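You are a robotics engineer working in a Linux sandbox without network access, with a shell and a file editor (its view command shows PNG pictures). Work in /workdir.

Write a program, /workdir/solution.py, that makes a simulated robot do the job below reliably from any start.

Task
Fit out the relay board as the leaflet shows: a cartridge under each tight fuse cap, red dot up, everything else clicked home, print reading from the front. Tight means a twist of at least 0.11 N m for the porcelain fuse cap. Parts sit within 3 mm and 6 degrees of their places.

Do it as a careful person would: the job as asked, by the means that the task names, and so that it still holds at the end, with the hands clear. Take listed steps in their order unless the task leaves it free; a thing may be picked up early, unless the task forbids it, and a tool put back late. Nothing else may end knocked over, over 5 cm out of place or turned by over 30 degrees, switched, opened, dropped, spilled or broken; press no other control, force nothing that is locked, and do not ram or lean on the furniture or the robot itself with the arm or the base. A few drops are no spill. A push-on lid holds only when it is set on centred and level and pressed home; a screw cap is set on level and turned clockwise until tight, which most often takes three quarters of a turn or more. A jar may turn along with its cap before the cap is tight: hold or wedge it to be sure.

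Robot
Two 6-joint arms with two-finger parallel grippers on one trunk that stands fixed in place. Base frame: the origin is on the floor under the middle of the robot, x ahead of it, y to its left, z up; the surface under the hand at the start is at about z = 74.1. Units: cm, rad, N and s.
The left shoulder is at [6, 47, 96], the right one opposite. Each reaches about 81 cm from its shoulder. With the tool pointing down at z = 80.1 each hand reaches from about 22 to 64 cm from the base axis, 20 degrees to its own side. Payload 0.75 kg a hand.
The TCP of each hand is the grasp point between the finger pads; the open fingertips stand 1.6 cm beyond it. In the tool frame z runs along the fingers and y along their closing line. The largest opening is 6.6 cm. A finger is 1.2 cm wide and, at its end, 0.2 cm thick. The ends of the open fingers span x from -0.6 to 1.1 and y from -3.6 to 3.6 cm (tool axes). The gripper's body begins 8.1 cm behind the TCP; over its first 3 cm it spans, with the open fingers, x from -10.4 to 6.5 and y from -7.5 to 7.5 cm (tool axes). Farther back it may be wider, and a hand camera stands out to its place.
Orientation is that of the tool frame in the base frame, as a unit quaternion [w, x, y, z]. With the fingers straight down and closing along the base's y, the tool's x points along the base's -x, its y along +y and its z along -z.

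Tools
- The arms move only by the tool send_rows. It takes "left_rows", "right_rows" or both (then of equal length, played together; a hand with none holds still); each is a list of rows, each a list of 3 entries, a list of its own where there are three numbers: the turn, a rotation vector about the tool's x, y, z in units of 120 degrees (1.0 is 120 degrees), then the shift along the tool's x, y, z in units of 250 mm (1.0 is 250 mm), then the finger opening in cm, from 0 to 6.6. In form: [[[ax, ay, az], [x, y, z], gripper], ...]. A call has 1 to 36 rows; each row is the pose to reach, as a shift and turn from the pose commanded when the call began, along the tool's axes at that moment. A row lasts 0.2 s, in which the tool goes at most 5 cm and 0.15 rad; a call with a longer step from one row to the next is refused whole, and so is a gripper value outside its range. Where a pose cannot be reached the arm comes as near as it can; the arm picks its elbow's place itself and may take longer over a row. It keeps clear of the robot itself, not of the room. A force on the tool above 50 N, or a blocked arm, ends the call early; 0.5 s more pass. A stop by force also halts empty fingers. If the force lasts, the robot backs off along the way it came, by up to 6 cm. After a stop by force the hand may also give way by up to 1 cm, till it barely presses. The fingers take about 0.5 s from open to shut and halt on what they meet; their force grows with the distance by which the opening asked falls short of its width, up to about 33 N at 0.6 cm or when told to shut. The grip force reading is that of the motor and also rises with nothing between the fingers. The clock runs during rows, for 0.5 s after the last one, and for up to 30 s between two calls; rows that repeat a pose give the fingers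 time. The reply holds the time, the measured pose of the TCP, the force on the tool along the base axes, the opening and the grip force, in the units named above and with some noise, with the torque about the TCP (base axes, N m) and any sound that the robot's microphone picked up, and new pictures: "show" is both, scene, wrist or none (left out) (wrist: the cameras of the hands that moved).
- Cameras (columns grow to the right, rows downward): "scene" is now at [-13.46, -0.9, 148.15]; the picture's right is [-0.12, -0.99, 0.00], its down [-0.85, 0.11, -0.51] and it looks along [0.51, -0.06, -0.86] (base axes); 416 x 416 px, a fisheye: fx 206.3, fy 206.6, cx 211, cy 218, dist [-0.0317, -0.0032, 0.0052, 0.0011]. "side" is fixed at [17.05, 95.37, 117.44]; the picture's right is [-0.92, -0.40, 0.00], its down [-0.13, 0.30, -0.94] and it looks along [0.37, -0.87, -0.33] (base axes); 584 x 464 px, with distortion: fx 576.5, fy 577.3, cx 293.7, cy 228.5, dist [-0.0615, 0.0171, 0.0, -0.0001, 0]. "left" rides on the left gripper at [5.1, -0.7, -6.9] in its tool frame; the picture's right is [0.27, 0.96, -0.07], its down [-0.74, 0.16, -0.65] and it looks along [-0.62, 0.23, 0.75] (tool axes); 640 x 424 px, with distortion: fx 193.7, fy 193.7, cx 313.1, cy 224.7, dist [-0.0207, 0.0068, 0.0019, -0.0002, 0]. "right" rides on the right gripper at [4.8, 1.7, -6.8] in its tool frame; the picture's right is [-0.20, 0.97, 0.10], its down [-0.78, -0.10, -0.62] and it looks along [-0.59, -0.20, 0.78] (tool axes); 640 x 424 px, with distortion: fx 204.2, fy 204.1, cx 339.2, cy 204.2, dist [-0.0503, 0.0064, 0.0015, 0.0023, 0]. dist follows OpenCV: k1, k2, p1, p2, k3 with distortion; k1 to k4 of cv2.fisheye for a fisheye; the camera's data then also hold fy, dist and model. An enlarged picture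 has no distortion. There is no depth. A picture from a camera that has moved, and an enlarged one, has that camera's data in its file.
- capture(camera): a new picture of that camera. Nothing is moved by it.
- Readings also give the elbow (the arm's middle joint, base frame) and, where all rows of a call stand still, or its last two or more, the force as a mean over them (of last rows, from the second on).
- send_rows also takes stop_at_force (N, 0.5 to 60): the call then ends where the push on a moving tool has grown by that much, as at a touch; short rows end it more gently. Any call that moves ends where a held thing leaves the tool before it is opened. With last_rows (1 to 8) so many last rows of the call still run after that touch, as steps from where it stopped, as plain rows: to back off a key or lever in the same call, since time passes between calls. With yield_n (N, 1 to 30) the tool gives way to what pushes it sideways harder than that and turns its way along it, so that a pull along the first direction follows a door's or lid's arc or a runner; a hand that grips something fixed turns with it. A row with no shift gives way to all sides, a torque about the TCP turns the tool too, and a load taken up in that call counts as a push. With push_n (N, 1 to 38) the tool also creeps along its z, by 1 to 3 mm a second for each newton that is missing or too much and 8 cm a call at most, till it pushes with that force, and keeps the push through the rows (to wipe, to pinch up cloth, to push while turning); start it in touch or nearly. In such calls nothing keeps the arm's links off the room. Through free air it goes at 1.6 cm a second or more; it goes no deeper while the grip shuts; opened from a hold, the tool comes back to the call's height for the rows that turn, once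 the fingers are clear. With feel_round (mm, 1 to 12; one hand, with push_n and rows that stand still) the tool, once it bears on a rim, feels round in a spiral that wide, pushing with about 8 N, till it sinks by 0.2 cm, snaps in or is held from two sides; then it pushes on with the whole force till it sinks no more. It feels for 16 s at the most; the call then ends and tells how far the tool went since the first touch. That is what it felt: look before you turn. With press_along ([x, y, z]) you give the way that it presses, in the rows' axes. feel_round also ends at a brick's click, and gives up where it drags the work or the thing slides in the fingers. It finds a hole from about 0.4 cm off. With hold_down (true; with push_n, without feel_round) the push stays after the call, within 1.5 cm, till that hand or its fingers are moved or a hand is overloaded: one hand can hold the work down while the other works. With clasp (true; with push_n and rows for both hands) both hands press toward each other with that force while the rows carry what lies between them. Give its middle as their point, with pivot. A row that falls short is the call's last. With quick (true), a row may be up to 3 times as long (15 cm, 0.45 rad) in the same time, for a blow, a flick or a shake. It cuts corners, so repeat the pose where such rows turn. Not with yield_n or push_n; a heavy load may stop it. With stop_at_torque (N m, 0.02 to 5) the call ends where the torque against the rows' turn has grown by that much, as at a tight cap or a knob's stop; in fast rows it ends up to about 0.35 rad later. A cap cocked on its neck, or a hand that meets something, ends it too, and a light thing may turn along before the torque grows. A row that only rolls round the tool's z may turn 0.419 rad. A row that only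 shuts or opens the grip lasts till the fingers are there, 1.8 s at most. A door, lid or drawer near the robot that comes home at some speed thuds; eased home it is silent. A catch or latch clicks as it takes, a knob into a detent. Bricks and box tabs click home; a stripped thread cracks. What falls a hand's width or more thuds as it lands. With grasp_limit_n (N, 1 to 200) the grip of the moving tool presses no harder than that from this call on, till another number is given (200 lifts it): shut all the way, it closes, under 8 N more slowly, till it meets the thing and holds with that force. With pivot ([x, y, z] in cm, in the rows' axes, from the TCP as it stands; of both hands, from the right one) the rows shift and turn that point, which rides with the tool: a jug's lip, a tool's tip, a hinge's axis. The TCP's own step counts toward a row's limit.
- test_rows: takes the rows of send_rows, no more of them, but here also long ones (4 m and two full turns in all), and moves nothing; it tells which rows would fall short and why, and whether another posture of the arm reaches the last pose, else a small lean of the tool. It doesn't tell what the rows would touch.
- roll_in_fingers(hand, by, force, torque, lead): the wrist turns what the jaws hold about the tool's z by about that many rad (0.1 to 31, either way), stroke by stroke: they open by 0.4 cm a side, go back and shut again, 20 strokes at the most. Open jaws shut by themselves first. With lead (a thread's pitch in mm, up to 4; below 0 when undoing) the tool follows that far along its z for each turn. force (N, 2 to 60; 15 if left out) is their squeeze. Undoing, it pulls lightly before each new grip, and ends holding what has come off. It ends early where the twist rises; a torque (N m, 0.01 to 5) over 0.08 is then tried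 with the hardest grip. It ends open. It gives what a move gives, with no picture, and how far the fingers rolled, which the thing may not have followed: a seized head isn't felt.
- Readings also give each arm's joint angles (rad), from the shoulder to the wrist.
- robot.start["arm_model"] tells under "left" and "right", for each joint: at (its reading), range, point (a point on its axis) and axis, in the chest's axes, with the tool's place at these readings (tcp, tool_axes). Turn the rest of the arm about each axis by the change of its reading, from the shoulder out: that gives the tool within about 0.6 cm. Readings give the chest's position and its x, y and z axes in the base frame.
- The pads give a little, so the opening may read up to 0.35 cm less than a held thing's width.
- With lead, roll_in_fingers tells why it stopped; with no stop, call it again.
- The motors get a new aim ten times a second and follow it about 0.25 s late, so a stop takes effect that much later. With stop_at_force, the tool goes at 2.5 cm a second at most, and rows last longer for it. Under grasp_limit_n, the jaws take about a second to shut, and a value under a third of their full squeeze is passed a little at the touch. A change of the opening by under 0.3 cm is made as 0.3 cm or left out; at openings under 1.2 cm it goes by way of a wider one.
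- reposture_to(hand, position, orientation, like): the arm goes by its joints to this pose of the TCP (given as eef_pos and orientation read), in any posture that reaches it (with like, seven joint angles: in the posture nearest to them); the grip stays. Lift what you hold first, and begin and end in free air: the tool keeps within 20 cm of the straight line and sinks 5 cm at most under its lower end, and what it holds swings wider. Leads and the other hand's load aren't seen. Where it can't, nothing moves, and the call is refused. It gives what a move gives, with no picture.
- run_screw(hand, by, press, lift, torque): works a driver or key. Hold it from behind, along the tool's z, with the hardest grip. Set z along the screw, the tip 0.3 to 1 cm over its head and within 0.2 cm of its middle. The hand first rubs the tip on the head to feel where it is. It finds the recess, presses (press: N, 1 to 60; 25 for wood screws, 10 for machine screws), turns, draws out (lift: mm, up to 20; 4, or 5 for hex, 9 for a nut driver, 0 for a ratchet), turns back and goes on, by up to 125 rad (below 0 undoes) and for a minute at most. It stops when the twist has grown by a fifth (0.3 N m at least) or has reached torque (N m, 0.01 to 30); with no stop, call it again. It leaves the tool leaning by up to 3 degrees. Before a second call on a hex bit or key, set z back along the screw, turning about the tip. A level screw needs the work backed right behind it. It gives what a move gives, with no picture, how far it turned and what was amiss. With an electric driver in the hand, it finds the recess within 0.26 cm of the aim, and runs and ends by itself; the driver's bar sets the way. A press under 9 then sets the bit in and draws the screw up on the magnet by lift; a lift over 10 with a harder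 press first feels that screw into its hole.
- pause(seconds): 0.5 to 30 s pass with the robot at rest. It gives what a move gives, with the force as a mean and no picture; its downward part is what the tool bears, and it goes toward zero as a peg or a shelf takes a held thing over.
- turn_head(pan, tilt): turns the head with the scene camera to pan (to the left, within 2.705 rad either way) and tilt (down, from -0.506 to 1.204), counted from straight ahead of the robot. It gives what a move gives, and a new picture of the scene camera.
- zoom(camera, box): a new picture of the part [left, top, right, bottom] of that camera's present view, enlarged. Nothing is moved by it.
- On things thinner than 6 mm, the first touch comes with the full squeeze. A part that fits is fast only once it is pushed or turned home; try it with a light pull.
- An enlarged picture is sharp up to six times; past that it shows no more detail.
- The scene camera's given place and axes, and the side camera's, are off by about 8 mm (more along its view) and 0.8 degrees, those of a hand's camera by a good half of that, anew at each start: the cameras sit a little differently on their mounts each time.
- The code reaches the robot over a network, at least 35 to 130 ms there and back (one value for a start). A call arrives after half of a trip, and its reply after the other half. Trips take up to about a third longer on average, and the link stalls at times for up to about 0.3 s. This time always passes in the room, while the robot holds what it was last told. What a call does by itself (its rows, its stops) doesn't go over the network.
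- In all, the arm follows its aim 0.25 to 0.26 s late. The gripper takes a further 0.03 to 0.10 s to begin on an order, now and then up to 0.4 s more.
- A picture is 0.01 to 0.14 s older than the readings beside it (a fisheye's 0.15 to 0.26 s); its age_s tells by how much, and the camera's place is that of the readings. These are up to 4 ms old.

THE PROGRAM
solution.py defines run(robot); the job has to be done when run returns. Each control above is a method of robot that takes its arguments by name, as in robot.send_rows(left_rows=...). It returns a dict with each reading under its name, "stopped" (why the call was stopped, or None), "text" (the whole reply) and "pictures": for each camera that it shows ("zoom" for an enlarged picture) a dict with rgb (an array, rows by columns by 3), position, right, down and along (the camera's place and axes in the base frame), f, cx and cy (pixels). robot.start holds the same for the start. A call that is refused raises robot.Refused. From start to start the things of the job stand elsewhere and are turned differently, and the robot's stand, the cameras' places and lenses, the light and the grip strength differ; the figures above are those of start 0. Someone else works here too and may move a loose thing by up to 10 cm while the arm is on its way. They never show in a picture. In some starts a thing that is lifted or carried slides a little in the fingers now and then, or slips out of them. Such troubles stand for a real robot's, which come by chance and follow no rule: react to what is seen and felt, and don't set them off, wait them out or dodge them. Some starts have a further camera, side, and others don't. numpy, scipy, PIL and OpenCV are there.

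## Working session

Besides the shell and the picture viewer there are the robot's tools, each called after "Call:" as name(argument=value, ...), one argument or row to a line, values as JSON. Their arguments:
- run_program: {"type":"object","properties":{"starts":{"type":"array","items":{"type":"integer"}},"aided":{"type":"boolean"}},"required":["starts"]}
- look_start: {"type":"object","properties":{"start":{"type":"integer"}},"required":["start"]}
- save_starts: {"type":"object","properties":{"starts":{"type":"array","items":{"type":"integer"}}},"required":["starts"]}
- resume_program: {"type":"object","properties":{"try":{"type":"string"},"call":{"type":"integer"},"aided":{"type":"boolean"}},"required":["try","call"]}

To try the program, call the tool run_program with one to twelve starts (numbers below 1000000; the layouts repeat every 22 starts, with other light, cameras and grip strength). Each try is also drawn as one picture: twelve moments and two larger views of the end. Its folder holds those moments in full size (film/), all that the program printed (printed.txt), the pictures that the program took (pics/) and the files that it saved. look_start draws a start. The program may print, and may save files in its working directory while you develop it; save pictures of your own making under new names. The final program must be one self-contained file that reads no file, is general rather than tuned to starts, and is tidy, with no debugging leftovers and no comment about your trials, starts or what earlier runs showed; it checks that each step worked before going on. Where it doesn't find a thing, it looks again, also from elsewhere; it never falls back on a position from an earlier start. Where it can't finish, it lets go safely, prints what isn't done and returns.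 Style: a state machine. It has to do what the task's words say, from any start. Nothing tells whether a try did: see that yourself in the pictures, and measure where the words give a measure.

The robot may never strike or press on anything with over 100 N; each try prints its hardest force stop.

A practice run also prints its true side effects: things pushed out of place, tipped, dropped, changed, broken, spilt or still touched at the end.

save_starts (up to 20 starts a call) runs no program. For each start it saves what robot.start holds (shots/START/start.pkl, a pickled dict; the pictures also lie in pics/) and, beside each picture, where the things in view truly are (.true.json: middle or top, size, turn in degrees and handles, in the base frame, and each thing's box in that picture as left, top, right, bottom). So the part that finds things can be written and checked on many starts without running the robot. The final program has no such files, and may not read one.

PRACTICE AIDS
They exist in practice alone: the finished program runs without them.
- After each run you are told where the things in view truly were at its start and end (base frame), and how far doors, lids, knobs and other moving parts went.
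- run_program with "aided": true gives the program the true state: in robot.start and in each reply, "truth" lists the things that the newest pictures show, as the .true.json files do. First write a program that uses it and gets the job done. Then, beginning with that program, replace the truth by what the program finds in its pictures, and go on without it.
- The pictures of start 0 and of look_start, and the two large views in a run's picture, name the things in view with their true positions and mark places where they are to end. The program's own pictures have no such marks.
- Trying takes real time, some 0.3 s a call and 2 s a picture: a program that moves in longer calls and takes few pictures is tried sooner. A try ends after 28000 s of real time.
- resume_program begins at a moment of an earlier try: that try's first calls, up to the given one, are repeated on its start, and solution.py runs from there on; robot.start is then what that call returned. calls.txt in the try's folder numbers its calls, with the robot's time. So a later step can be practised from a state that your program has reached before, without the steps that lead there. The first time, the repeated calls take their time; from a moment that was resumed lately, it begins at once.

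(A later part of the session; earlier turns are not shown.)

```bash
cd /workdir && cp tmp/final_048.py solution.py && python - <<'E'
import json,glob
t={int(l.split()[0]):l.split()[1:] for l in open('runs/048_start85/calls.txt')}
print([ (n,v[0]) for n,v in t.items() if v[2]=='reposture_to'])
for f in sorted(glob.glob('runs/048_start85/pics/*zoom.json'),key=lambda f:int(f.split('/')[-1].split('_')[0])):
    n=f.split('/')[-1].split('_')[0]
    j=json.load(open(f))
    if j['position'][2]<130 and int(n)>400: print(n,t[int(n)][0],[round(x) for x in j['position']],[round(x,1) for x in j['along']],round(j['f']),end=' | ')
E
grep -E "inspect|SETBACK|look_again|search" runs/049_start85/log.txt | cut -c1-150
```

```text
[(1, '0.8'), (4, '6.1'), (108, '187.5'), (180, '282.7'), (604, '1060.9'), (659, '1188.3'), (697, '1240.6'), (746, '1308.6')]
452 819.2 [59, 31, 88] [0.1, -0.9, -0.5] 235 | 453 820.4 [59, 31, 88] [0.1, -0.9, -0.5] 720 | 455 826.9 [54, 38, 89] [0.6, 0.2, -0.8] 613 | 465 858.5 [55, 21, 93] [0.4, 0.6, -0.8] 598 | 467 865.0 [55, 21, 91] [0.4, 0.6, -0.8] 599 | 468 867.2 [55, 21, 91] [0.4, 0.6, -0.8] 235 | 529 974.1 [57, 33, 91] [0.2, -0.6, -0.8] 235 | 530 974.8 [57, 33, 91] [0.2, -0.6, -0.8] 716 | 534 979.3 [44, -15, 88] [0.7, 0.2, -0.7] 434 | 549 1007.3 [33, 1, 85] [-0.2, -0.7, -0.7] 439 | 553 1011.1 [33, 1, 83] [-0.2, -0.7, -0.7] 439 | 562 1018.5 [36, 7, 83] [-0.2, -0.9, -0.2] 457 | 571 1029.7 [52, 9, 90] [1.0, -0.1, -0.3] 440 | 573 1031.2 [52, 9, 88] [1.0, -0.1, -0.3] 442 | 574 1032.2 [52, 9, 88] [1.0, -0.1, -0.3] 235 | 593 1045.8 [49, 10, 89] [1.0, -0.1, -0.3] 235 | 594 1047.0 [49, 10, 89] [1.0, -0.1, -0.3] 557 | 598 1053.0 [25, -21, 81] [0.9, -0.4, 0.1] 416 | 618 1086.1 [51, 0, 84] [1.0, -0.0, 0.1] 417 | 634 1153.8 [51, 0, 82] [1.0, -0.0, 0.1] 416 | 635 1155.8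 [51, 0, 82] [1.0, -0.0, 0.1] 174 | 668 1195.5 [46, -1, 82] [1.0, -0.0, 0.1] 418 | 670 1195.6 [60, -10, 98] [-0.1, 0.2, -1.0] 553 | 673 1207.9 [59, 11, 98] [-0.1, -0.3, -0.9] 571 | 677 1212.5 [46, -1, 82] [1.0, -0.0, 0.1] 415 | 725 1280.0 [46, 0, 82] [1.0, -0.0, 0.2] 423 | 764 1333.1 [46, 0, 82] [1.0, -0.0, 0.2] 425 | 814 1385.0 [46, 0, 82] [1.0, -0.0, 0.2] 422 | 836 1407.5 [51, 0, 81] [1.0, -0.0, 0.1] 410 | 837 1408.3 [51, 0, 81] [1.0, -0.0, 0.1] 174 | 854 1437.3 [51, 0, 82] [1.0, -0.0, 0.2] 409 | 855 1438.1 [51, 0, 82] [1.0, -0.0, 0.2] 174 | 888 1476.4 [51, 0, 82] [1.0, -0.0, 0.1] 415 | 889 1477.2 [51, 0, 82] [1.0, -0.0, 0.1] 174 | 908 1503.0 [30, -5, 82] [0.2, 1.0, -0.0] 420 | 912 1508.9 [30, -5, 80] [0.2, 1.0, -0.1] 422 | 919 1513.1 [30, -9, 82] [0.2, 1.0, -0.0] 418 | 930 1527.7 [51, 0, 85] [1.0, -0.0, -0.0] 424 | 936 1542.5 [51, 0, 83] [1.0, -0.0, -0.0] 424 | 937 1543.2 [51, 0, 83] [1.0, -0.0, -0.0] 174 | 955 1560.5 [47, -1, 83] [1.0, -0.0, 0.0] 174 | 956 1562.1 [47, -1, 83] [1.0, -0.0, 0.0] 523 | 958 1565.2 [24, -12, 85] [0.9, -0.2, -0.3] 391 | 967 1578.4 [44, -1, 87] [1.0, -0.1, -0.3] 379 | 970 1581.8 [44, -1, 85] [1.0, -0.0, -0.3] 381 | 971 1583.5 [44, -1, 85] [1.0, -0.0, -0.3] 174 | 986 1600.3 [41, -2, 87] [1.0, -0.0, -0.3] 174 | 987 1600.5 [41, -2, 87] [1.0, -0.0, -0.3] 483 | 990 1602.9 [30, 26, 89] [0.3, 0.5, -0.8] 579 | 1003 1616.3 [45, 23, 90] [0.5, 0.3, -0.8] 575 | 1008 1621.7 [45, 23, 88] [0.5, 0.3, -0.8] 577 | 1009 1622.5 [45, 23, 88] [0.5, 0.3, -0.8] 235 | 1021 1638.0 [45, 23, 91] [0.5, 0.3, -0.8] 235 | 1022 1638.7 [45, 23, 91] [0.5, 0.3, -0.8] 694 | 1024 1640.2 [56, 33, 95] [-0.4, -0.6, -0.7] 1470 | 1025 1641.0 [56, 33, 95] [-0.4, -0.6, -0.7] 235 | 1026 1642.3 [56, 33, 95] [-0.4, -0.6, -0.7] 948 | 1028 1646.8 [36, 45, 87] [0.1, -0.8, -0.6] 585 | 1040 1655.5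 [50, 16, 88] [0.3, -0.7, -0.6] 572 | 1044 1658.5 [50, 16, 86] [0.3, -0.7, -0.6] 574 | 1045 1659.3 [50, 16, 86] [0.3, -0.7, -0.6] 235 | 1071 1691.2 [50, 18, 89] [0.2, -0.7, -0.7] 235 | 1072 1692.3 [50, 18, 89] [0.2, -0.7, -0.7] 695 | 1075 1694.5 [35, 36, 90] [0.5, 0.3, -0.8] 582 | 1087 1703.5 [45, 18, 90] [0.5, 0.3, -0.8] 576 | 1090 1707.2 [45, 17, 88] [0.5, 0.3, -0.8] 578 | 1091 1708.8 [45, 17, 88] [0.5, 0.3, -0.8] 235 | 1118 1750.5 [45, 17, 91] [0.5, 0.3, -0.8] 235 | 1119 1750.6 [45, 17, 91] [0.5, 0.3, -0.8] 691 | 1121 1750.7 [42, 31, 89] [0.5, 0.3, -0.8] 588 | 1127 1763.1 [46, 12, 90] [0.5, 0.3, -0.8] 574 | 1129 1766.2 [46, 12, 88] [0.5, 0.3, -0.8] 574 | 1130 1767.0 [46, 12, 88] [0.5, 0.3, -0.8] 235 | 1164 1818.7 [46, 12, 91] [0.5, 0.3, -0.8] 235 | 1165 1819.4 [46, 12, 91] [0.5, 0.3, -0.8] 685 | 1168 1822.6 [52, -19, 86] [0.8, 0.3, -0.5] 218 | 1186 1854.5 [51, -14, 88] [0.2, -0.6, -0.8] 250 | 1197 1861.9 [26, 1, 85] [0.6, -0.2, -0.8] 247 | 1199 1873.2 [26, 1, 83] [0.6, -0.2, -0.8] 247 | 1207 1885.0 [26, -1, 88] [0.5, 0.2, -0.8] 235 | 1220 1913.6 [42, 25, 90] [0.2, -0.5, -0.8] 235 | 1222 1915.9 [43, 25, 87] [0.2, -0.5, -0.8] 235 | 1223 1916.9 [43, 25, 87] [0.2, -0.5, -0.8] 235 | 1239 1934.7 [43, 25, 90] [0.2, -0.5, -0.8] 235 | 1240 1935.5 [43, 25, 90] [0.2, -0.5, -0.8] 306 | 1243 1937.7 [58, -20, 82] [0.9, 0.3, -0.2] 206 | 1261 1955.8 [56, -28, 88] [-0.1, 0.6, -0.8] 246 | 1270 1968.2 [26, 1, 85] [0.6, -0.2, -0.8] 244 | 1272 1969.7 [26, 1, 83] [0.6, -0.2, -0.8] 244 | 1281 1980.4 [24, -1, 86] [0.7, 0.2, -0.7] 235 | 1292 1989.3 [44, 11, 89] [0.3, -0.6, -0.7] 235 | 1294 1992.4 [44, 11, 87] [0.2, -0.6, -0.7] 235 | 1295 1994.0 [44, 11, 87] [0.2, -0.6, -0.7] 235 | 1322 2031.2 [44, 12, 88] [0.2, -0.6, -0.7] 235 | 1323 2031.3 [44, 12, 88] [0.2, -0.6, -0.7] 308 | 1325 2033.5 [43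, 51, 88] [-0.5, -0.4, -0.8] 585 | 1340 2050.8 [46, 21, 89] [-0.6, -0.3, -0.8] 563 | #52 t88 r91 inspect fuse cartridge fit left cost 1.96 tilt 25 [57.98 33.99]
#94 t169 r147 inspect fuse cartridge fit left cost 1.49 tilt 15 [50.99 40.31]
#134 t215 r184 inspect fuse cartridge fit left cost 1.21 tilt 5 [46.43 39.66]
#191 t275 r232 inspect fuse cap fit left cost 4.78 tilt 35 [62.62 32.44]
#280 t462 r370 inspect fuse cap fit left cost 3.61 tilt 25 [62.1  39.07]
#361 t641 r502 inspect fuse cap fit left cost 2.76 tilt 10 [59.22 49.61]
#425 t798 r618 inspect contact block stage right cost 5.49 tilt 10 [ 50.7  -12.09]
#446 t837 r643 inspect contact block fit left cost 2.29 tilt 45 [32. -6.]
#477 t886 r673 inspect timer fit right cost 8.46 tilt 60 [ 40.15 -26.29]
#547 t991 r749 inspect timer fit right cost 11.43 tilt 55 [32.  6.]
#574 t1029 r776 inspect timer fit right cost 0.76 tilt 40 [ 37.45 -14.04]
#619 t1077 r809 inspect blue relay fit left cost 0.24 tilt 5 [32.94 30.89]
#659 t1126 r842 inspect blue relay fit left cost 0.65 tilt 20 [35.77 35.01]
#703 t1176 r875 inspect orange relay fit left cost 0.24 tilt 5 [41.06 37.6 ]
#737 t1216 r903 inspect orange relay fit left cost 0.25 tilt 5 [48.65 32.66]
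#766 t1252 r929 inspect duct cover drag right cost 11.47 tilt 24 [ 58.94 -16.26]
#785 t1279 r951 inspect duct cover stage right cost 6.49 tilt 0 [ 52.46 -19.74]
#802 t1311 r970 inspect duct cover fit left cost 1.00 tilt 5 [32.  0.]
#833 t1357 r1000 inspect duct cover drag right cost 16.64 tilt 42 [ 67.56 -17.02]
#852 t1384 r1021 inspect duct cover stage right cost 7.17 tilt 0 [ 54.46 -23.11]
#870 t1417 r1041 inspect duct cover fit left cost 1.29 tilt 15 [32.  0.]
#897 t1461 r1071 inspect green terminal block fit left cost 0.95 tilt 5 [38.01 46.44]
#939 t1507 r1100 inspect orange terminal block fit left cost 0.93 tilt 10 [53.85 43.57]Traceback (most recent call last):
  File "<stdin>", line 7, in <module>
KeyError: 1343
```

```bash
cd /workdir && python - <<'E'
import json,glob,cv2,numpy as np
t={int(l.split()[0]):l.split()[1:] for l in open('runs/048_start85/calls.txt')}
fs=sorted(glob.glob('runs/048_start85/pics/*zoom.json'),key=lambda f:int(f.split('/')[-1].split('_')[0]))
def mont(a,b,out):
    ims=[]
    for f in fs:
        n=int(f.split('/')[-1].split('_')[0]);j=json.load(open(f))
        if j['position'][2]<130 and a<=n<=b:
            print(n,t[n][0],[round(x) for x in j['position']],[round(x,1) for x in j['along']],round(j['f']))
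            i=cv2.resize(cv2.imread(f[:-5]+'.png'),(320,212));cv2.putText(i,str(n),(2,14),0,.55,(0,0,255),2);ims.append(i)
    while len(ims)%5: ims.append(ims[0]*0)
    cv2.imwrite(out,np.vstack([np.hstack(ims[k:k+5]) for k in range(0,len(ims),5)]))
mont(52,225,'tmp/m85a.png');mont(596,960,'tmp/m85b.png')
E
```

```text
52 87.6 [31, 8, 88] [1.0, -0.0, -0.2] 174
67 138.5 [48, 30, 88] [0.7, 0.4, -0.6] 576
82 149.6 [53, 18, 89] [0.7, -0.3, -0.6] 568
84 152.5 [53, 18, 86] [0.7, -0.3, -0.6] 568
85 153.7 [53, 18, 86] [0.7, -0.3, -0.6] 235
142 231.6 [52, 22, 89] [0.6, -0.6, -0.5] 574
159 249.3 [53, 22, 88] [0.6, -0.6, -0.5] 235
160 251.1 [53, 22, 88] [0.6, -0.6, -0.5] 683
163 255.8 [42, 39, 89] [0.7, 0.2, -0.7] 586
177 279.0 [53, 22, 90] [0.7, -0.1, -0.7] 577
179 281.9 [53, 22, 88] [0.7, -0.1, -0.7] 577
180 282.7 [53, 22, 88] [0.7, -0.1, -0.7] 235
220 333.6 [53, 26, 91] [0.6, -0.4, -0.7] 586
598 1053.0 [25, -21, 81] [0.9, -0.4, 0.1] 416
618 1086.1 [51, 0, 84] [1.0, -0.0, 0.1] 417
634 1153.8 [51, 0, 82] [1.0, -0.0, 0.1] 416
635 1155.8 [51, 0, 82] [1.0, -0.0, 0.1] 174
668 1195.5 [46, -1, 82] [1.0, -0.0, 0.1] 418
670 1195.6 [60, -10, 98] [-0.1, 0.2, -1.0] 553
673 1207.9 [59, 11, 98] [-0.1, -0.3, -0.9] 571
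677 1212.5 [46, -1, 82] [1.0, -0.0, 0.1] 415
725 1280.0 [46, 0, 82] [1.0, -0.0, 0.2] 423
764 1333.1 [46, 0, 82] [1.0, -0.0, 0.2] 425
814 1385.0 [46, 0, 82] [1.0, -0.0, 0.2] 422
836 1407.5 [51, 0, 81] [1.0, -0.0, 0.1] 410
837 1408.3 [51, 0, 81] [1.0, -0.0, 0.1] 174
854 1437.3 [51, 0, 82] [1.0, -0.0, 0.2] 409
855 1438.1 [51, 0, 82] [1.0, -0.0, 0.2] 174
888 1476.4 [51, 0, 82] [1.0, -0.0, 0.1] 415
889 1477.2 [51, 0, 82] [1.0, -0.0, 0.1] 174
908 1503.0 [30, -5, 82] [0.2, 1.0, -0.0] 420
912 1508.9 [30, -5, 80] [0.2, 1.0, -0.1] 422
919 1513.1 [30, -9, 82] [0.2, 1.0, -0.0] 418
930 1527.7 [51, 0, 85] [1.0, -0.0, -0.0] 424
936 1542.5 [51, 0, 83] [1.0, -0.0, -0.0] 424
937 1543.2 [51, 0, 83] [1.0, -0.0, -0.0] 174
955 1560.5 [47, -1, 83] [1.0, -0.0, 0.0] 174
956 1562.1 [47, -1, 83] [1.0, -0.0, 0.0] 523
958 1565.2 [24, -12, 85] [0.9, -0.2, -0.3] 391
```

View /workdir/tmp/m85a.png

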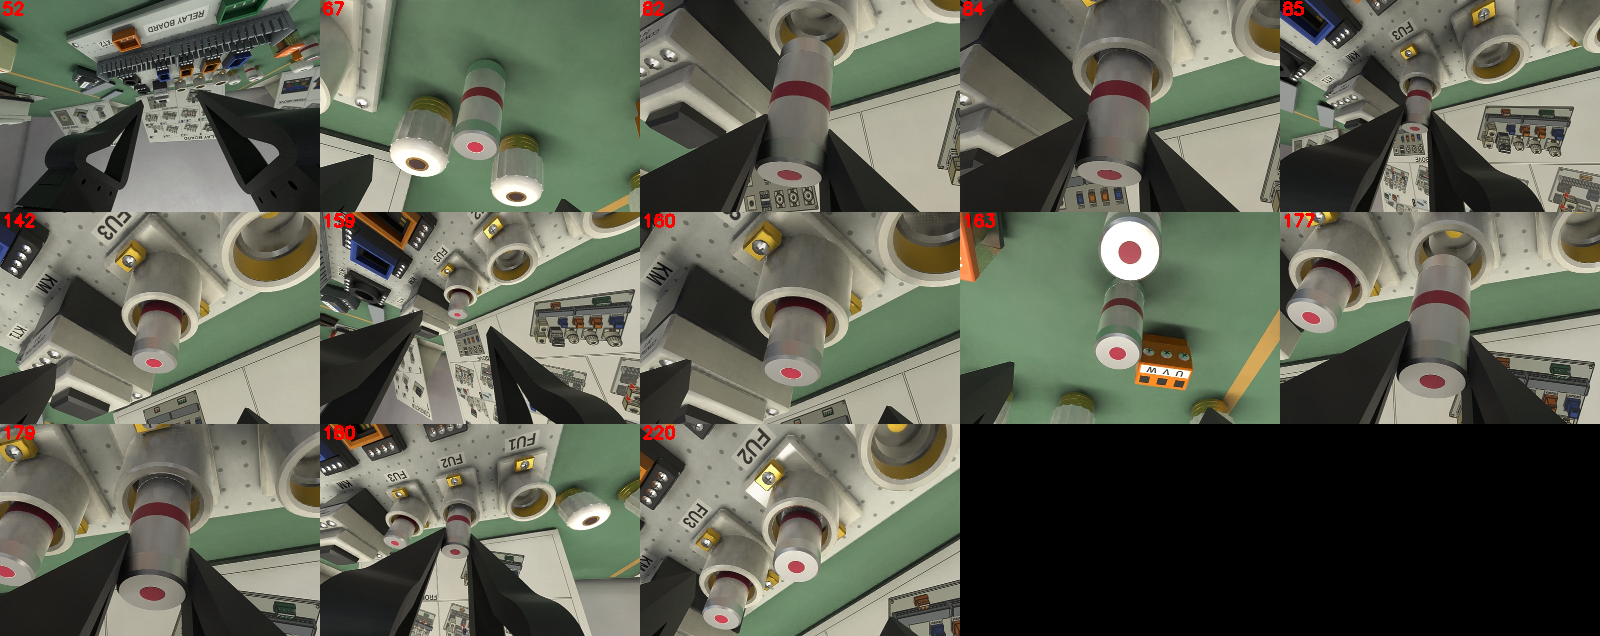

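View /workdir/tmp/m85b.png

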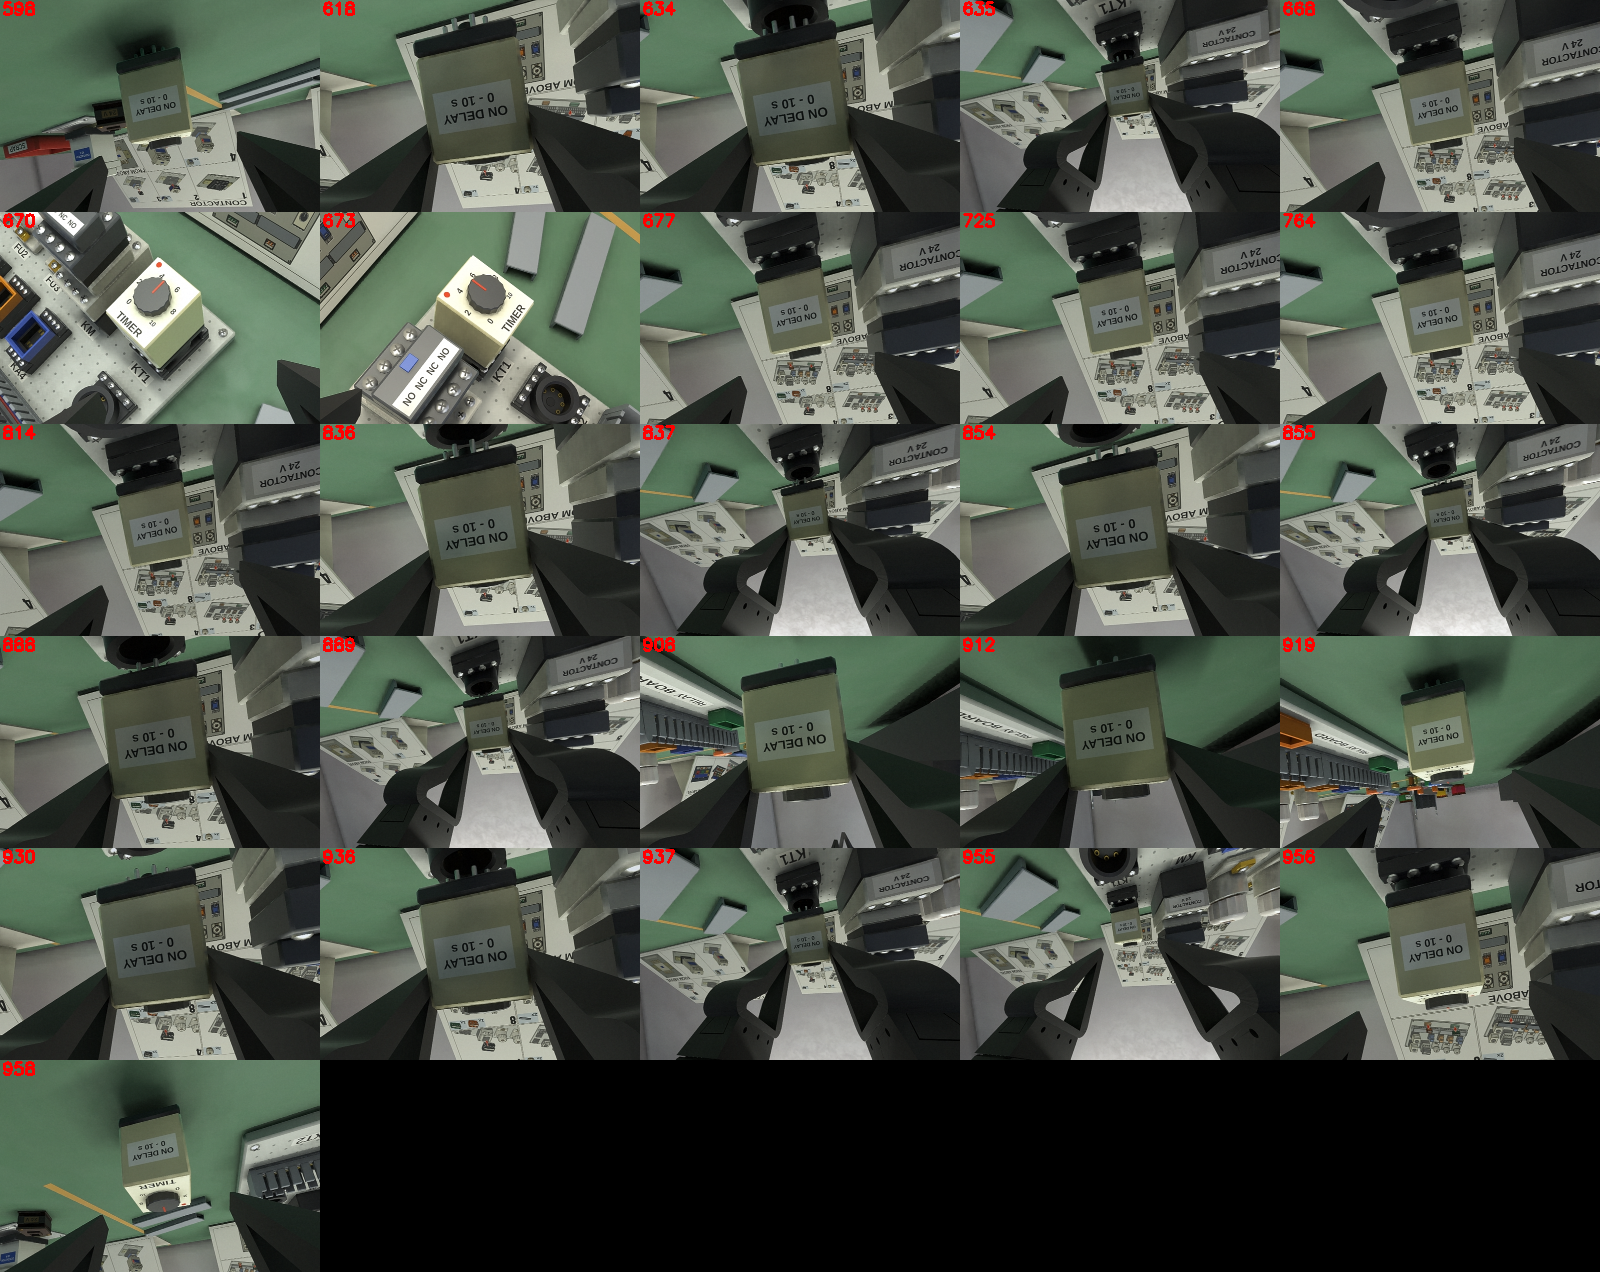

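```bash
cd /workdir && sed -n 1940,2250p solution.py; sed -n 725,742p solution.py; sed -n 1044,1064p solution.py
```

```text
    # ----- states

    def wake(self):
        for arm in self.arms:
            arm.find_aim()
            arm.move(shift(z=max(102 - arm.tool[2, 3], 1)) @ arm.tool)
            self.park(arm)
        return self.find_board

    def find_board(self):
        for _ in HEAD_POSES:
            self.head.turn()
            if self.bench.find_board(self.head.look(self.bench.board[:3, 3], 25)):
                return self.calibrate
        print("Nothing is done: the relay board was not found.")
        return None

    def calibrate(self):
        for arm in self.arms:
            for index, (x, y, z, yaw, tilt) in enumerate(VIEWPOINTS):
                arm.opening = 2.5 if index in (0, 4) else OPEN
                self.travel(arm, self.bench.board @ hand_pose((-x * arm.side, y, z), 90 - yaw * arm.side, tilt))
                if arm.opening < OPEN:
                    self.bench.sight_fingers(arm)
                    arm.grip(OPEN)
                self.bench.sight_board(arm)
        return self.survey

    def survey(self):
        bench = self.bench
        for arm in self.arms:
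            self.park(arm)
        views = [self.head.look((x, y, bench.table), 10) for x in (62, 36) for y in (42, 24, 6, -12, -30)]
        bench.anchor(views)
        bench.take_stock(views)
        return self.choose

    def search(self):
        """Looks for a missing part with the hand cameras: where the bench has changed, then all over it."""
        bench, kind = self.bench, self.wanted
        lost_at = bench.lost_at.pop(kind, bench.board[:3, 3])
        if not self.examine(kind, sorted(bench.changes(), key=lambda points: norm(points[0] - lost_at))):
            self.examine(kind, self.scan(kind, lost_at))
        return self.choose

    def choose(self):
        """Plans the next move for the first open seat. A part that got lost, or lies on the board, goes first."""
        bench = self.bench
        for kind, seat in self.open_seats():
            is_empty = kind.fastening == "thread" and not any(part.seat == seat for part in bench.parts)
            if self.attempts[kind, seat] >= ATTEMPTS or is_empty:
                continue
            self.wanted, self.seat = kind, seat
            if bench.missing(kind) and kind in bench.lost_at:
                return self.search
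            moves = [move for part in bench.loose(kind) if (move := plan_move(bench, self.arms, part, seat))]
            if not moves and self.searches[kind] < SEARCHES:
                self.searches[kind] += 1
                return self.search if bench.missing(kind) else self.doubt
            clearings = (move for part in bench.loose(kind) for move in plan_clearing(bench, self.arms, part) if move)
            on_board = [move for move in moves if bench.off_board(move.part.middle) < 0]
            if move := cheapest(on_board or moves) or next(clearings, None):
                self.attempts[kind, seat] += 1
                self.move, self.searches[kind] = move, 0
                return self.inspect
        return self.finish

    def doubt(self):
        """None of the parts wanted can be taken: they may not be what, or where, they seemed to be."""
        for part in self.bench.loose(self.wanted):
            self.bench.forget(part)
            self.examine(part.kind, itertools.chain([[part.middle]], self.scan(part.kind, part.middle)), part)
        return self.survey

    def inspect(self):
        """Looks at the part from just before it: it may not be where it was, or have got a neighbour."""
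        part, arm, shape = self.move.part, self.move.grasp.arm, self.move.part.kind.shape
        arm.opening = OPEN
        self.travel(arm, self.move.start @ shift(z=-HOVER))
        view, others = arm.look(part.middle, 1.4 * shape.radius + 1.5), self.surroundings(part)
        if part.examinations:
            score, place = confirm([view], shape, part.place, others, 0.25)
        else:
            score, place = recognise(view, part.kind, part.place, 2, others)
        if part.kind.is_slender and not part.has_fallen:
            place = slide_to_ends(view, shape, place, others)
        doubt = spread((0.3, 0.3, 0.04), (0.3, 0.3, 3), shape.level(place))
        place, _ = fit_edges([view], shape, place, place, doubt, others, (6, 3))
        if score < (FEEBLE if part.examinations else CLEAR):
            if part.examinations < 2:  # After that, it is this view that is poor.
                return self.look_again
            place = part.place
        if part.kind.make is cartridge_shape:
            place = dot_on_top(view, place, part)
        is_as_planned, part.place = part.is_near(place), self.bench.above_table(shape, place)
        if not is_as_planned:
            return self.choose
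        spot, radius = np.r_[apply(self.move.start, PAD)[:2], self.bench.table], self.move.grasp.width / 2 + 4
        if not self.has_rechecked and self.bench.unexpected_area(view, spot, radius, arm.fingers()) > 1.5:
            self.has_rechecked = True
            return self.survey
        self.has_rechecked = False
        return self.drag if self.move.purpose == "drag" else self.take

    def look_again(self):
        """The part is not as it was expected: it may lean or have fallen there, or be elsewhere."""
        part = self.move.part
        self.bench.forget(part)
        return self.choose if self.examine(part.kind, [[part.middle]], part) else self.survey

    def drag(self):
        arm, touch = self.arm, self.move.grasp
        start, end = self.move.start, self.move.goal @ touch.pose
        self.move.part.examinations = 0
        arm.grip(touch.width)
        arm.move(shift(z=1) @ start)
        for place, height in ((start, -0.7), (end, -0.7), (end, 3)):
            arm.move(shift(z=height) @ place, 0.2, free=False)
        return self.survey

    def take(self):
        arm, grasp, tool = self.arm, self.move.grasp, self.move.start
        self.open_round(tool)
        arm.settle(tool @ shift(z=-2.6), PAD, 0.15)
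        arm.settle(tool, PAD, 0.08, 0.13)
        self.hold, self.correction, self.tries, arm.sounds = inv(grasp.pose), np.eye(4), 0, ""
        self.origin, self.move.part.examinations = tool @ self.hold, 0
        self.shut(FULL_GRIP)
        missed = inv(arm.tool) @ tool
        self.hold = pose(apply(missed, PAD) * [1, 0, 1], (0, to_vector(missed)[4], 0)) @ inv(grasp.pose @ pose(PAD))
        return self.fasten if self.is_in_socket() else self.carry

    def carry(self):
        self.travel(self.arm, self.tool_for(self.entry + 3))
        self.measure_hold()
        return self.align if self.move.purpose == "fit" else self.set_down

    def set_down(self):
        self.bring(0.8)
        self.measure_hold()
        self.arm.move(self.tool_for(-0.15), 0.15, free=False)
        self.push(1)
        return self.release

    def put_aside(self):
        """The part cannot be fitted as it is held: it goes to a free spot, to be taken anew."""
        self.bench.mishaps.append(self.move.goal @ self.move.grasp.pose)
        part, kind, obstacles = self.move.part, self.move.part.kind, self.bench.obstacles(self.move.part)
        grasp = dataclasses.replace(self.move.grasp, pose=inv(self.hold))
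        options = [(*rate(grasp, kind, shift(z=0.5) @ spot, obstacles), spot)
                   for spot in free_spots(kind, kind.rests(), obstacles)] + [(25, np.eye(4), self.origin)]
        cost, spin, spot = min(options, key=lambda option: option[0] + 20 * lean_of(option[2]))
        self.move, self.correction = Move(part, grasp, spin, spot @ spin, cost), np.eye(4)
        return self.carry

    def align(self):
        arm, grasp, obstacles = self.arm, self.move.grasp, self.bench.obstacles(self.move.part)
        if self.tries > 2 or np.isinf(strain(arm, arm.within_reach(self.tool_for(0.4), 0.6), grasp.width, obstacles)):
            return self.put_aside
        self.tries += 1
        self.bring(self.entry + 0.7)
        if self.measure_hold() < 0.25:
            return self.put_aside
        self.correction = self.measure_board()
        arm.settle(self.tool_for(self.entry + 0.55), self.hold[:3, 3])
        return self.insert

    def insert(self):
        self.arm.sounds = ""
        self.arm.move(self.tool_for(self.entry - 0.65), 0.15, free=False)
        if self.height() > self.entry - 0.27:
            self.push(5)
        if self.height() > max(self.entry - 0.27, self.stiff):
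            return self.align
        if self.height() > self.stiff + 0.1:
            self.arm.move(self.tool_for(self.stiff - 0.15), 0.15, free=False)
        return self.fasten

    def fasten(self):
        self.is_fast = False
        return self.screw if self.move.part.kind.fastening == "thread" else self.press

    def press(self):
        """Presses harder step by step, and once more when the part is home. One that jams is lifted and set anew."""
        arm, clicks = self.arm, self.move.part.kind.fastening == "click"
        if not clicks:
            arm.move(self.tool_for(-0.15), 0.15, free=False)
        for force in (8, 15, 22, 29, 35):
            was_fast = self.is_fast
            self.push(force)
            self.is_fast = arm.has_snapped if clicks else self.height() < 0.2
            if was_fast or norm(arm.force) > 41 or force > 8 and not self.is_fast and self.height() > self.stiff:
                break
        self.push(3 * clicks)
        self.is_fast = arm.has_snapped if clicks else self.is_fast
        return self.align if not self.is_fast else self.release if clicks else self.straighten

    def straighten(self):
        """Pressing draws the hand aside, and a part that is held by friction alone would stay leaning."""
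        self.arm.settle(self.tool_for(self.height()), PAD, 0.06, 0.6)
        return self.release

    def screw(self):
        """Turns the cap stroke by stroke, till the fingers slip on it at well over the torque asked for."""
        arm, grasp = self.arm, self.move.grasp
        _, start, end = stroke_range(grasp, self.move.goal, self.bench.obstacles(self.move.part))
        self.push(3)
        if not self.is_in_socket():
            return self.align
        top, lead = self.height(), THREAD_LENGTH * self.bench.scale / (2 * np.pi * THREAD_TURNS)
        yaws, turned, idle, twists = np.linspace(start, end, 16), 0.0, [0.08], []

        def tool(yaw, angle):
            return shift(z=max(top - lead * angle, 0)) @ self.correction @ self.move.goal @ turn(z=yaw) @ inv(self.hold)

        def sweep(yaws, angles):
            arm.follow([arm.reach(tool(*step)) for step in zip(yaws, angles)], 0.9, free=False)
            return arm.torque[2]

        while len(twists) < 8 and sum(twist > 1.8 * TIGHT for twist in twists) < 2:
            if turned:
                arm.grip(grasp.width + 2.5 * FINGER_ROOM)
                self.hold = inv(grasp.pose)
                sweep(yaws[::-1], np.full(len(yaws), turned))
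                arm.settle(tool(start, turned), PAD, 0.15, 0.25)
            self.shut(TWISTING_GRIPS[len(twists) // 2])
            angles = turned + start - yaws
            turned = angles[-1]
            if lead * turned < top and idle[-1] < np.median(idle) + TIGHT:
                idle.append(sweep(yaws, angles))
            else:
                twists.append(max(map(sweep, np.split(yaws, 4), np.split(angles, 4))) - np.median(idle))
        self.is_fast = max(twists) > 1.4 * TIGHT
        return self.release

    def release(self):
        """Opens, takes back what the hand has sprung aside, and draws the fingers off."""
        arm, tool = self.arm, self.arm.tool
        self.move.part.place, self.hold = self.move.goal, None
        self.open_round(tool)
        arm.settle(tool, PAD, 0.15, 0.6)
        arm.move(tool @ shift(z=-HOVER + 1), free=False)
        arm.grip(arm.opening + 1.5)
        self.is_fast, self.tries = self.is_fast and (arm.has_snapped or "pop" not in arm.sounds), 0
        return {"fit": self.verify, "stage": self.choose, "tip": self.survey}[self.move.purpose]

    def verify(self):
        """Measures the part in its seat, now that the fingers have let go; from other sides if it looks wrong."""
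        arm, part, shape = self.arm, self.move.part, self.move.part.kind.shape
        home = self.measure_board() @ part.place
        view, others = arm.look(part.middle, shape.radius + 1.5), self.surroundings(part)
        view = view if part.kind.is_slender else view.reduced(2)
        fits = [fit_edges([view], shape, guess, guess, spread((0.03, 0.03, 0.2), (0.4, 0.4, 1.5)), others, (8, 4))
                for guess in (home, shift(z=0.35) @ home)]
        place, share = max(fits, key=lambda fit: fit[1] - 0.15 * fit[0][2, 3])
        error = to_vector(inv(home) @ place)
        if self.is_fast and share > 0.35 and norm(error[:2]) < 0.25 and error[2] < 0.22 and norm(error[3:]) < 5 * DEG:
            part.seat = self.seat
        elif self.is_fast and self.tries < 2:
            self.tries += 1
            self.look_at(part.middle, shape.radius, [view])
            return self.verify
        else:
            part.place = part.place @ from_vector(error)
        return self.choose

    def recover(self):
        """Gets the hand free, with the part unless that is in its socket, and takes stock."""
        arm, self.setbacks = self.arm, self.setbacks + 1
        if self.setbacks > SETBACKS + 4:
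            return self.report
        if self.move and not self.is_holding():
            self.bench.mishaps.append(self.move.start)
        if self.hold is not None and self.is_in_socket():
            self.move.part.place, self.hold = shift(z=self.height()) @ self.move.goal, None
        elif self.hold is not None and not self.is_holding():
            self.bench.forget(self.move.part)
            self.hold = None
        elif self.hold is not None and self.setbacks >= SETBACKS:
            return self.let_go
        if self.hold is None:
            arm.grip(arm.width + 2 * FINGER_ROOM)
        if arm.tool[2, 3] < self.bench.table + 14:
            arm.move(shift(z=4) @ arm.tool, free=False)
        if not arm.aim_known:
            arm.find_aim()
        return self.put_aside if self.hold is not None else self.survey if self.setbacks < SETBACKS else self.finish

    def let_go(self):
        """Lowers a part that cannot be put anywhere till it touches down; `recover` then opens the fingers."""
        arm, self.hold = self.arm, None
        arm.send(arm.line(arm.tool, shift(z=self.bench.table + 2 - arm.tool[2, 3]) @ arm.tool), stop_at_force=15)
        return self.recover

    def finish(self):
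        for arm in self.arms:
            self.park(arm)
        return self.report

    def report(self):
        for kind, seat in self.open_seats():
            print(f"Not done: {kind.name} {sorted(kind.seats).index(seat) + 1} of {len(kind.seats)}.")
        if not self.open_seats():
            print("The relay board is fitted out.")


def run(robot):
    job = Job(robot)
    job.run(job.wake)

    return place @ shift(max(np.arange(-3.6, 3.61, step), key=merit))


# --------------------------------------------------------------------------- an arm

SHOULDER = np.array([6.0, 47.0, 96.0])
UPPER_ARM, UPPER_ARM_BEND, FOREARM, HAND = 30.585, 0.1959, 30.0, 19.97
STRETCH = 59.9
JOINT_AXES = (2, 1, 1, 2, 1, 2)
LINKS = [shift(), shift(UPPER_ARM * np.sin(UPPER_ARM_BEND), 0, UPPER_ARM * np.cos(UPPER_ARM_BEND)),
         shift(), shift(z=FOREARM), shift(), shift(z=HAND)]
JOINT_RANGE = np.array([[-1.7, -1.3, 0.2, -2.1, 0.12, -2.9], [1.7, 1.218, 2.9, 2.1, 2.1, 2.9]])
STIFFNESS = np.array([270.0, 270.0, 200.0, 110.0, 130.0, 20.0])  # N m a radian
# Friction leaves each joint this far from its aim, after it has turned up (first row) or down its scale.
PLAY = np.array([[-0.2, 0.05, -0.25, -0.2, -0.25, -0.3], [0.2, 1.15, 1.15, 0.2, 0.4, 0.3]]) * DEG
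PLAY_WITH_REACH = np.outer([0.3, 1.2], [0, 1, 0, 0, 0, 0]) * DEG
OPEN = 6.6
def kit():
    """The kinds of parts in the leaflet's order."""
    relay_holds, cover_holds = by_faces(2.09, 2.69, 3.1), by_faces(14.2, 3.09, 1.25, along=(0, -1.5, 1.5))[::4]
    return [
        Kind("fuse cartridge", cartridge_shape, FUSE_SEATS[::-1], 1.9, 0.8, 1.3,
             [Hold(0, 2.1, 0, 4.2)], 24, "friction"),
        Kind("fuse cap", cap_shape, FUSE_SEATS[::-1], 5.8, 2.3, THREAD_LENGTH, [Hold(0, 3.36, 0, 2.9)], 24, "thread"),
        Kind("contact block", contact_block_shape, [CONTACTOR_SEAT], 6.9, 6.2, 0.4,
             by_faces(4.37, 4.5, 1.6, 2.3, 3.0) + by_corners(4.38, 1.93, 3.55)),
        Kind("timer", timer_shape, TIMER_SEATS, 2.1, 1.0, 0.65,
             by_faces(3.96, 4.96, 4.9, 4.0) + by_faces(3.96, 4.96, 5.1, along=(-1.3,), cost=3.2)),
        Kind("blue relay", lambda: relay_shape(BLUE), RELAY_SEATS[::3], 1.9, 1.0, 0.6, relay_holds),
        Kind("orange relay", lambda: relay_shape(ORANGE), RELAY_SEATS[1:3], 1.9, 1.0, 0.6, relay_holds),
        Kind("duct cover", cover_shape, COVER_SEATS, 3.4, 1.95, 0.22, cover_holds, 2),
        Kind("green terminal block", lambda: terminal_shape(4, GREEN), TERMINAL_SEATS[:1], 1.4, 0.4, 0.6,
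             by_faces(4.04, 1.78, 2.3)),
        Kind("orange terminal block", lambda: terminal_shape(3, ORANGE), TERMINAL_SEATS[1:], 1.4, 0.4, 0.6,
             by_faces(3.04, 1.78, 2.3)),
    ]
```

```bash
cd /workdir && bash dev/lg.sh 049_start85 52 134 170; echo ......; bash dev/lg.sh 049_start85 477 574 170
```

```text
#52 inspect fuse cartridge fit left cost 1.96 tilt 25 [57.98 33.99]
 seen 1.81 [-0.2 0.4 -0.0 -0.0 -0.0 0.0] lean 0
 red 1.03
#54 take
#68 carry
 hold [0.2 -0.2 0.1 0.1 -0.1 -0.1] 0.76 0.74 w 2.05 2.19
#70 align
 bring 1.85 at 1.50 [ 0.57 -0.19] F [-0.9 -0.4 1. ]
 hold [-0.2 0.5 -0.1 0.0 0.0 -0.0] 0.85 0.81 w 2.05 2.19
 board [-0.2 0.1 -0.1 0.0 -0.0 0.1] 0.70
#78 insert
 push 5 h 0.89 [-0.54 -0.34 1.29 -0.07 0.19 -0.15] F [ 2.07 -1.95 7.2 ]
#80 press
 push 8 h 0.72 [-1.13 0.33 0.87 0.01 0.41 -0.05] F [ 4.59 -2.35 12.27]
 push 15 h 0.46 [ 1.17 -1.46 2.57 -0.16 -0.2 0.1 ] F [ 5.36 -2.66 16.17]
 push 22 h -0.04 [ 3.59 -4.15 5.07 -0.49 -0.59 -0.04] F [ 3.19 -1.25 25.11]
 push 29 h -0.57 [ 4.44 -4.99 5.3 -0.65 -0.53 0.07] F [ 3.27 -1.83 28.77]
 push 0 h -0.63 [ 4.58 -4.25 0.51 -0.62 -0.8 -0.03] F [-8.38 5.55 8.38]
#86 straighten
#89 release
#92 verify
 board [0.1 -0.1 -0.2 -0.0 -0.0 0.0] 0.81
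 VERDICT fuse cartridge ok [ 0.3 -0.02 1.59 -0.02 0.54 -0.07] 0.83 True
#94 inspect fuse cartridge fit left cost 1.49 tilt 15 [50.99 40.31]
 seen 1.84 [0.2 0.5 -0.0 -0.0 0.0 -0.0] lean 0
 red 0.92
#96 take
#100 carry
 hold [0.1 -0.4 0.1 -0.1 0.0 0.0] 0.71 0.70 w 2.05 2.19
#102 align
 bring 1.85 at 1.56 [ 0.76 -0.56] F [-0.4 0. 0.8]
 hold [-0.1 0.3 -0.1 -0.0 -0.0 0.0] 0.74 0.74 w 2.05 2.19
 board [0.2 -0.2 0.0 -0.0 0.1 0.0] 0.74
#111 insert
 push 5 h 1.00 [ 0.13 -0.09 0.92 -0.03 0.21 0.13] F [ 0.46 -0.28 6.57]
#113 press
 push 8 h 0.76 [ 0.59 -0.22 1.15 0.16 -0.09 -0.17] F [ 1.66 -0.52 9.82]
 push 15 h 0.50 [ 0.93 -0.68 2.65 0.11 -0.26 -0.03] F [ 3.53 -1.16 16.6 ]
 push 22 h -0.04 [ 2.53 -1.81 5.34 -0.16 -0.61 -0.09] F [ 8.57 -3.68 23.28]
 push 29 h -0.60 [ 4.04 -2.54 5.6 -0.32 -0.73 -0.01] F [ 5.14 -2.63 26.38]
 push 0 h -0.66 [ 2.83 -1.24 0.68 -0.1 -0.48 0.09] F [-4.48 2.24 8.02]
#119 straighten
#127 release
#132 verify
 board [0.3 -0.2 -0.1 -0.0 0.1 0.0] 0.78
 VERDICT fuse cartridge ok [ 0.27 -0.06 0.65 0.09 0.8 0.57] 0.88 True
#134 inspect fuse cartridge fit left cost 1.21 tilt 5 [46.43 39.66]
 seen 1.75 [-0.4 0.2 -0.0 -0.0 0.0 0.0] lean 0
 red 0.76
......
#477 inspect timer fit right cost 8.46 tilt 60 [ 40.15 -26.29]
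 seen 1.42 [0.4 3.9 0.0 -0.0 0.0 0.7] lean 0
#480 take
#489 carry
 hold [0.3 -3.6 -1.7 -3.6 -0.3 0.1] 0.50 0.65 w 4.09 4.12
#491 align
 bring 1.85 at 1.67 [0.51 0.1 ] F [-3. -5.4 1.2]
 hold [0.1 -0.2 -0.3 -0.1 -0.1 0.1] 0.67 0.58 w 4.09 4.12
 board [-0.6 0.4 0.3 0.3 0.2 0.1] 0.77
#496 insert
#497 press
 push 8 h -0.08 [ 2.68 1.38 7.92 0.44 -0.65 -0.18] F [ 1.56 0.37 10.7 ]
 push 15 h -0.10 [ 1.64 1.38 0.17 0.67 0.01 -0.24] F [-1.18 -1.12 20.5 ]
 push 22 h -0.12 [ 1.29 1.57 0.26 0.59 0.03 -0.22] F [ 0.28 0.33 26.58]
 push 29 h -0.13 [ 0.69 1.63 0.08 0.67 0.27 -0.45] F [ 0.13 0.84 29.94]
 push 35 h -0.13 [ 0.57 1.45 0.05 0.62 0.25 -0.52] F [ 0.44 1.59 30.08]
 push 3 h -0.07 [ 1.15 0.98 -0.63 0.45 -0.14 -0.17] F [-5.21 -5.8 11.17]
#503 align
 bring 1.85 at 1.56 [ 0.13 -0.08] F [ 1.4 2.2 -3.8]
 hold [-0.3 0.0 0.4 -0.1 0.2 -0.1] 0.62 0.67 w 4.09 4.12
 board [-0.7 0.4 0.5 0.4 0.2 0.1] 0.78
#508 insert
#510 press
 push 8 h 0.81 [ 0.45 -1. 0.76 -0.32 0.1 0.06] F [ 1.08 2.07 12.55]
 push 15 h -0.46 [ 7.1 1.85 12.67 1.01 -0.98 -0.25] F [-0.73 0.39 17.44]
 push 22 h -0.52 [ 4.06 1.57 0.65 0.89 -0.24 -0.4 ] F [-2.64 -2.98 27.29]
 push 29 h -0.55 [ 3.06 1.62 0.28 1.06 -0.15 -0.46] F [-3.73 -4.92 26.81]
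 push 35 h -0.56 [ 2.65 1.51 0.08 0.72 -0.08 -0.28] F [-1.38 -1.57 26.14]
 push 3 h -0.56 [ 1.78 0.5 -0.03 0.87 -0.13 -0.07] F [-9.03 -8.07 11.99]
#516 align
 bring 1.85 at 1.68 [-0.2 -0.16] F [ 0.9 2. -3.8]
 hold [0.5 -2.0 3.8 -3.8 -0.2 0.1] 0.15 0.74 w 4.09 4.12
 board [-0.4 0.3 0.7 0.4 0.2 0.2] 0.78
#530 insert
#531 press
 push 8 h 0.70 [-1.34 -0.31 0.54 -0.58 0.1 0.26] F [-2.71 -2.69 14.4 ]
 push 15 h 0.56 [ 0.45 -0.1 1.37 -0.4 -0.01 0.34] F [-4.34 -2.67 21.38]
 push 22 h -0.31 [ 7.2 0.99 8.7 0.75 -0.76 0.15] F [-12.71 -9.05 28.16]
 push 29 h -0.33 [ 6.8 0.64 0.16 0.82 -0.36 -0.03] F [-19.25 -14.19 28.26]
 push 35 h -0.33 [ 6.8 0.73 -0. 0.92 -0.35 -0.07] F [-20.62 -16.1 29.86]
 push 3 h -0.18 [ 4.58 0.14 -1.44 1.66 0.17 -0.26] F [-18.89 -15.42 17.15]
#537 align
#537 put_aside
#537 carry
 hold [-0.2 11.9 10.9 19.4 0.0 -0.1] 0.30 0.78 w 4.09 4.12
#540 set_down
 bring 0.80 at 0.60 [0.22 0.75] F [-2.3 -2.9 0.3]
 hold [0.2 0.2 0.5 0.1 0.1 -0.1] 0.78 0.78 w 4.09 4.12
 push 1 h -0.08 [-1.73 -0.13 -0. -0.2 0.24 -0.04] F [2.21 2.07 4.09]
#544 release
#547 inspect timer fit right cost 11.43 tilt 55 [32. 6.]
 seen 1.47 [1.7 -0.4 -0.0 0.0 0.0 -0.5] lean 0
#549 take
#556 carry
 hold [-0.1 -0.5 -0.7 -0.3 0.0 0.0] 0.66 0.68 w 4.09 4.12
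#559 align
 bring 1.85 at 1.55 [-0.26 -0.45] F [ 0.1 0.6 -4. ]
 hold [-0.3 0.2 0.3 -0.1 0.1 -0.1] 0.75 0.69 w 4.09 4.12
 board [-0.8 0.0 0.7 0.3 0.1 0.2] 0.78
#563 insert
#564 press
 push 8 h 0.07 [ 0.01 0.88 2.71 0.11 -0.19 -0.06] F [ 0.07 -1.46 11.32]
 push 15 h 0.04 [-0.26 1.12 0.3 0.19 0.03 -0.11] F [ 2.61 3.17 19.86]
 #567 send_rows: heard: snap
 push 22 h -0.03 [-0.49 0.92 0.71 0.1 0.1 -0.14] F [ 7.97 5.22 22.92]
 push 29 h -0.06 [-1.17 0.47 0.33 -0.13 0.4 -0.17] F [ 5.28 5.5 30.07]
 push 3 h -0.03 [-0.15 0.5 -0.33 0.15 -0.18 -0.05] F [-0.1 -2.18 7.54]
#569 release
#572 verify
 board [-0.7 0.6 0.4 0.3 0.1 0.1] 0.73
 VERDICT timer ok [-0. -0.19 0.06 -0.08 0.03 0.48] 0.82 True
#574 inspect timer fit right cost 0.76 tilt 40 [ 37.45 -14.04]
 seen 1.79 [1.0 1.7 -0.0 0.0 -0.0 -0.3] lean 0
```

```bash
cd /workdir && cmp solution.py tmp/final_048.py && echo clean-final && ls runs | sed 's/.*start//' | sort -n | uniq | tr '\n' ' '; df -h /workdir | tail -1
```

```text
clean-final
0 1 2 3 4 5 6 7 8 9 10 11 12 13 14 15 16 17 18 19 20 21 22 23 24 25 26 28 29 30 31 32 33 34 35 36 37 38 39 40 41 42 43 44 45 46 47 48 49 50 51 52 53 54 55 56 57 58 59 60 61 62 63 64 65 66 67 68 69 70 71 72 73 74 75 76 77 78 79 80 81 82 83 84 85 86 87 88 89 90 91 92 /dev/vda        252G  4.7G   77G   6% /
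```

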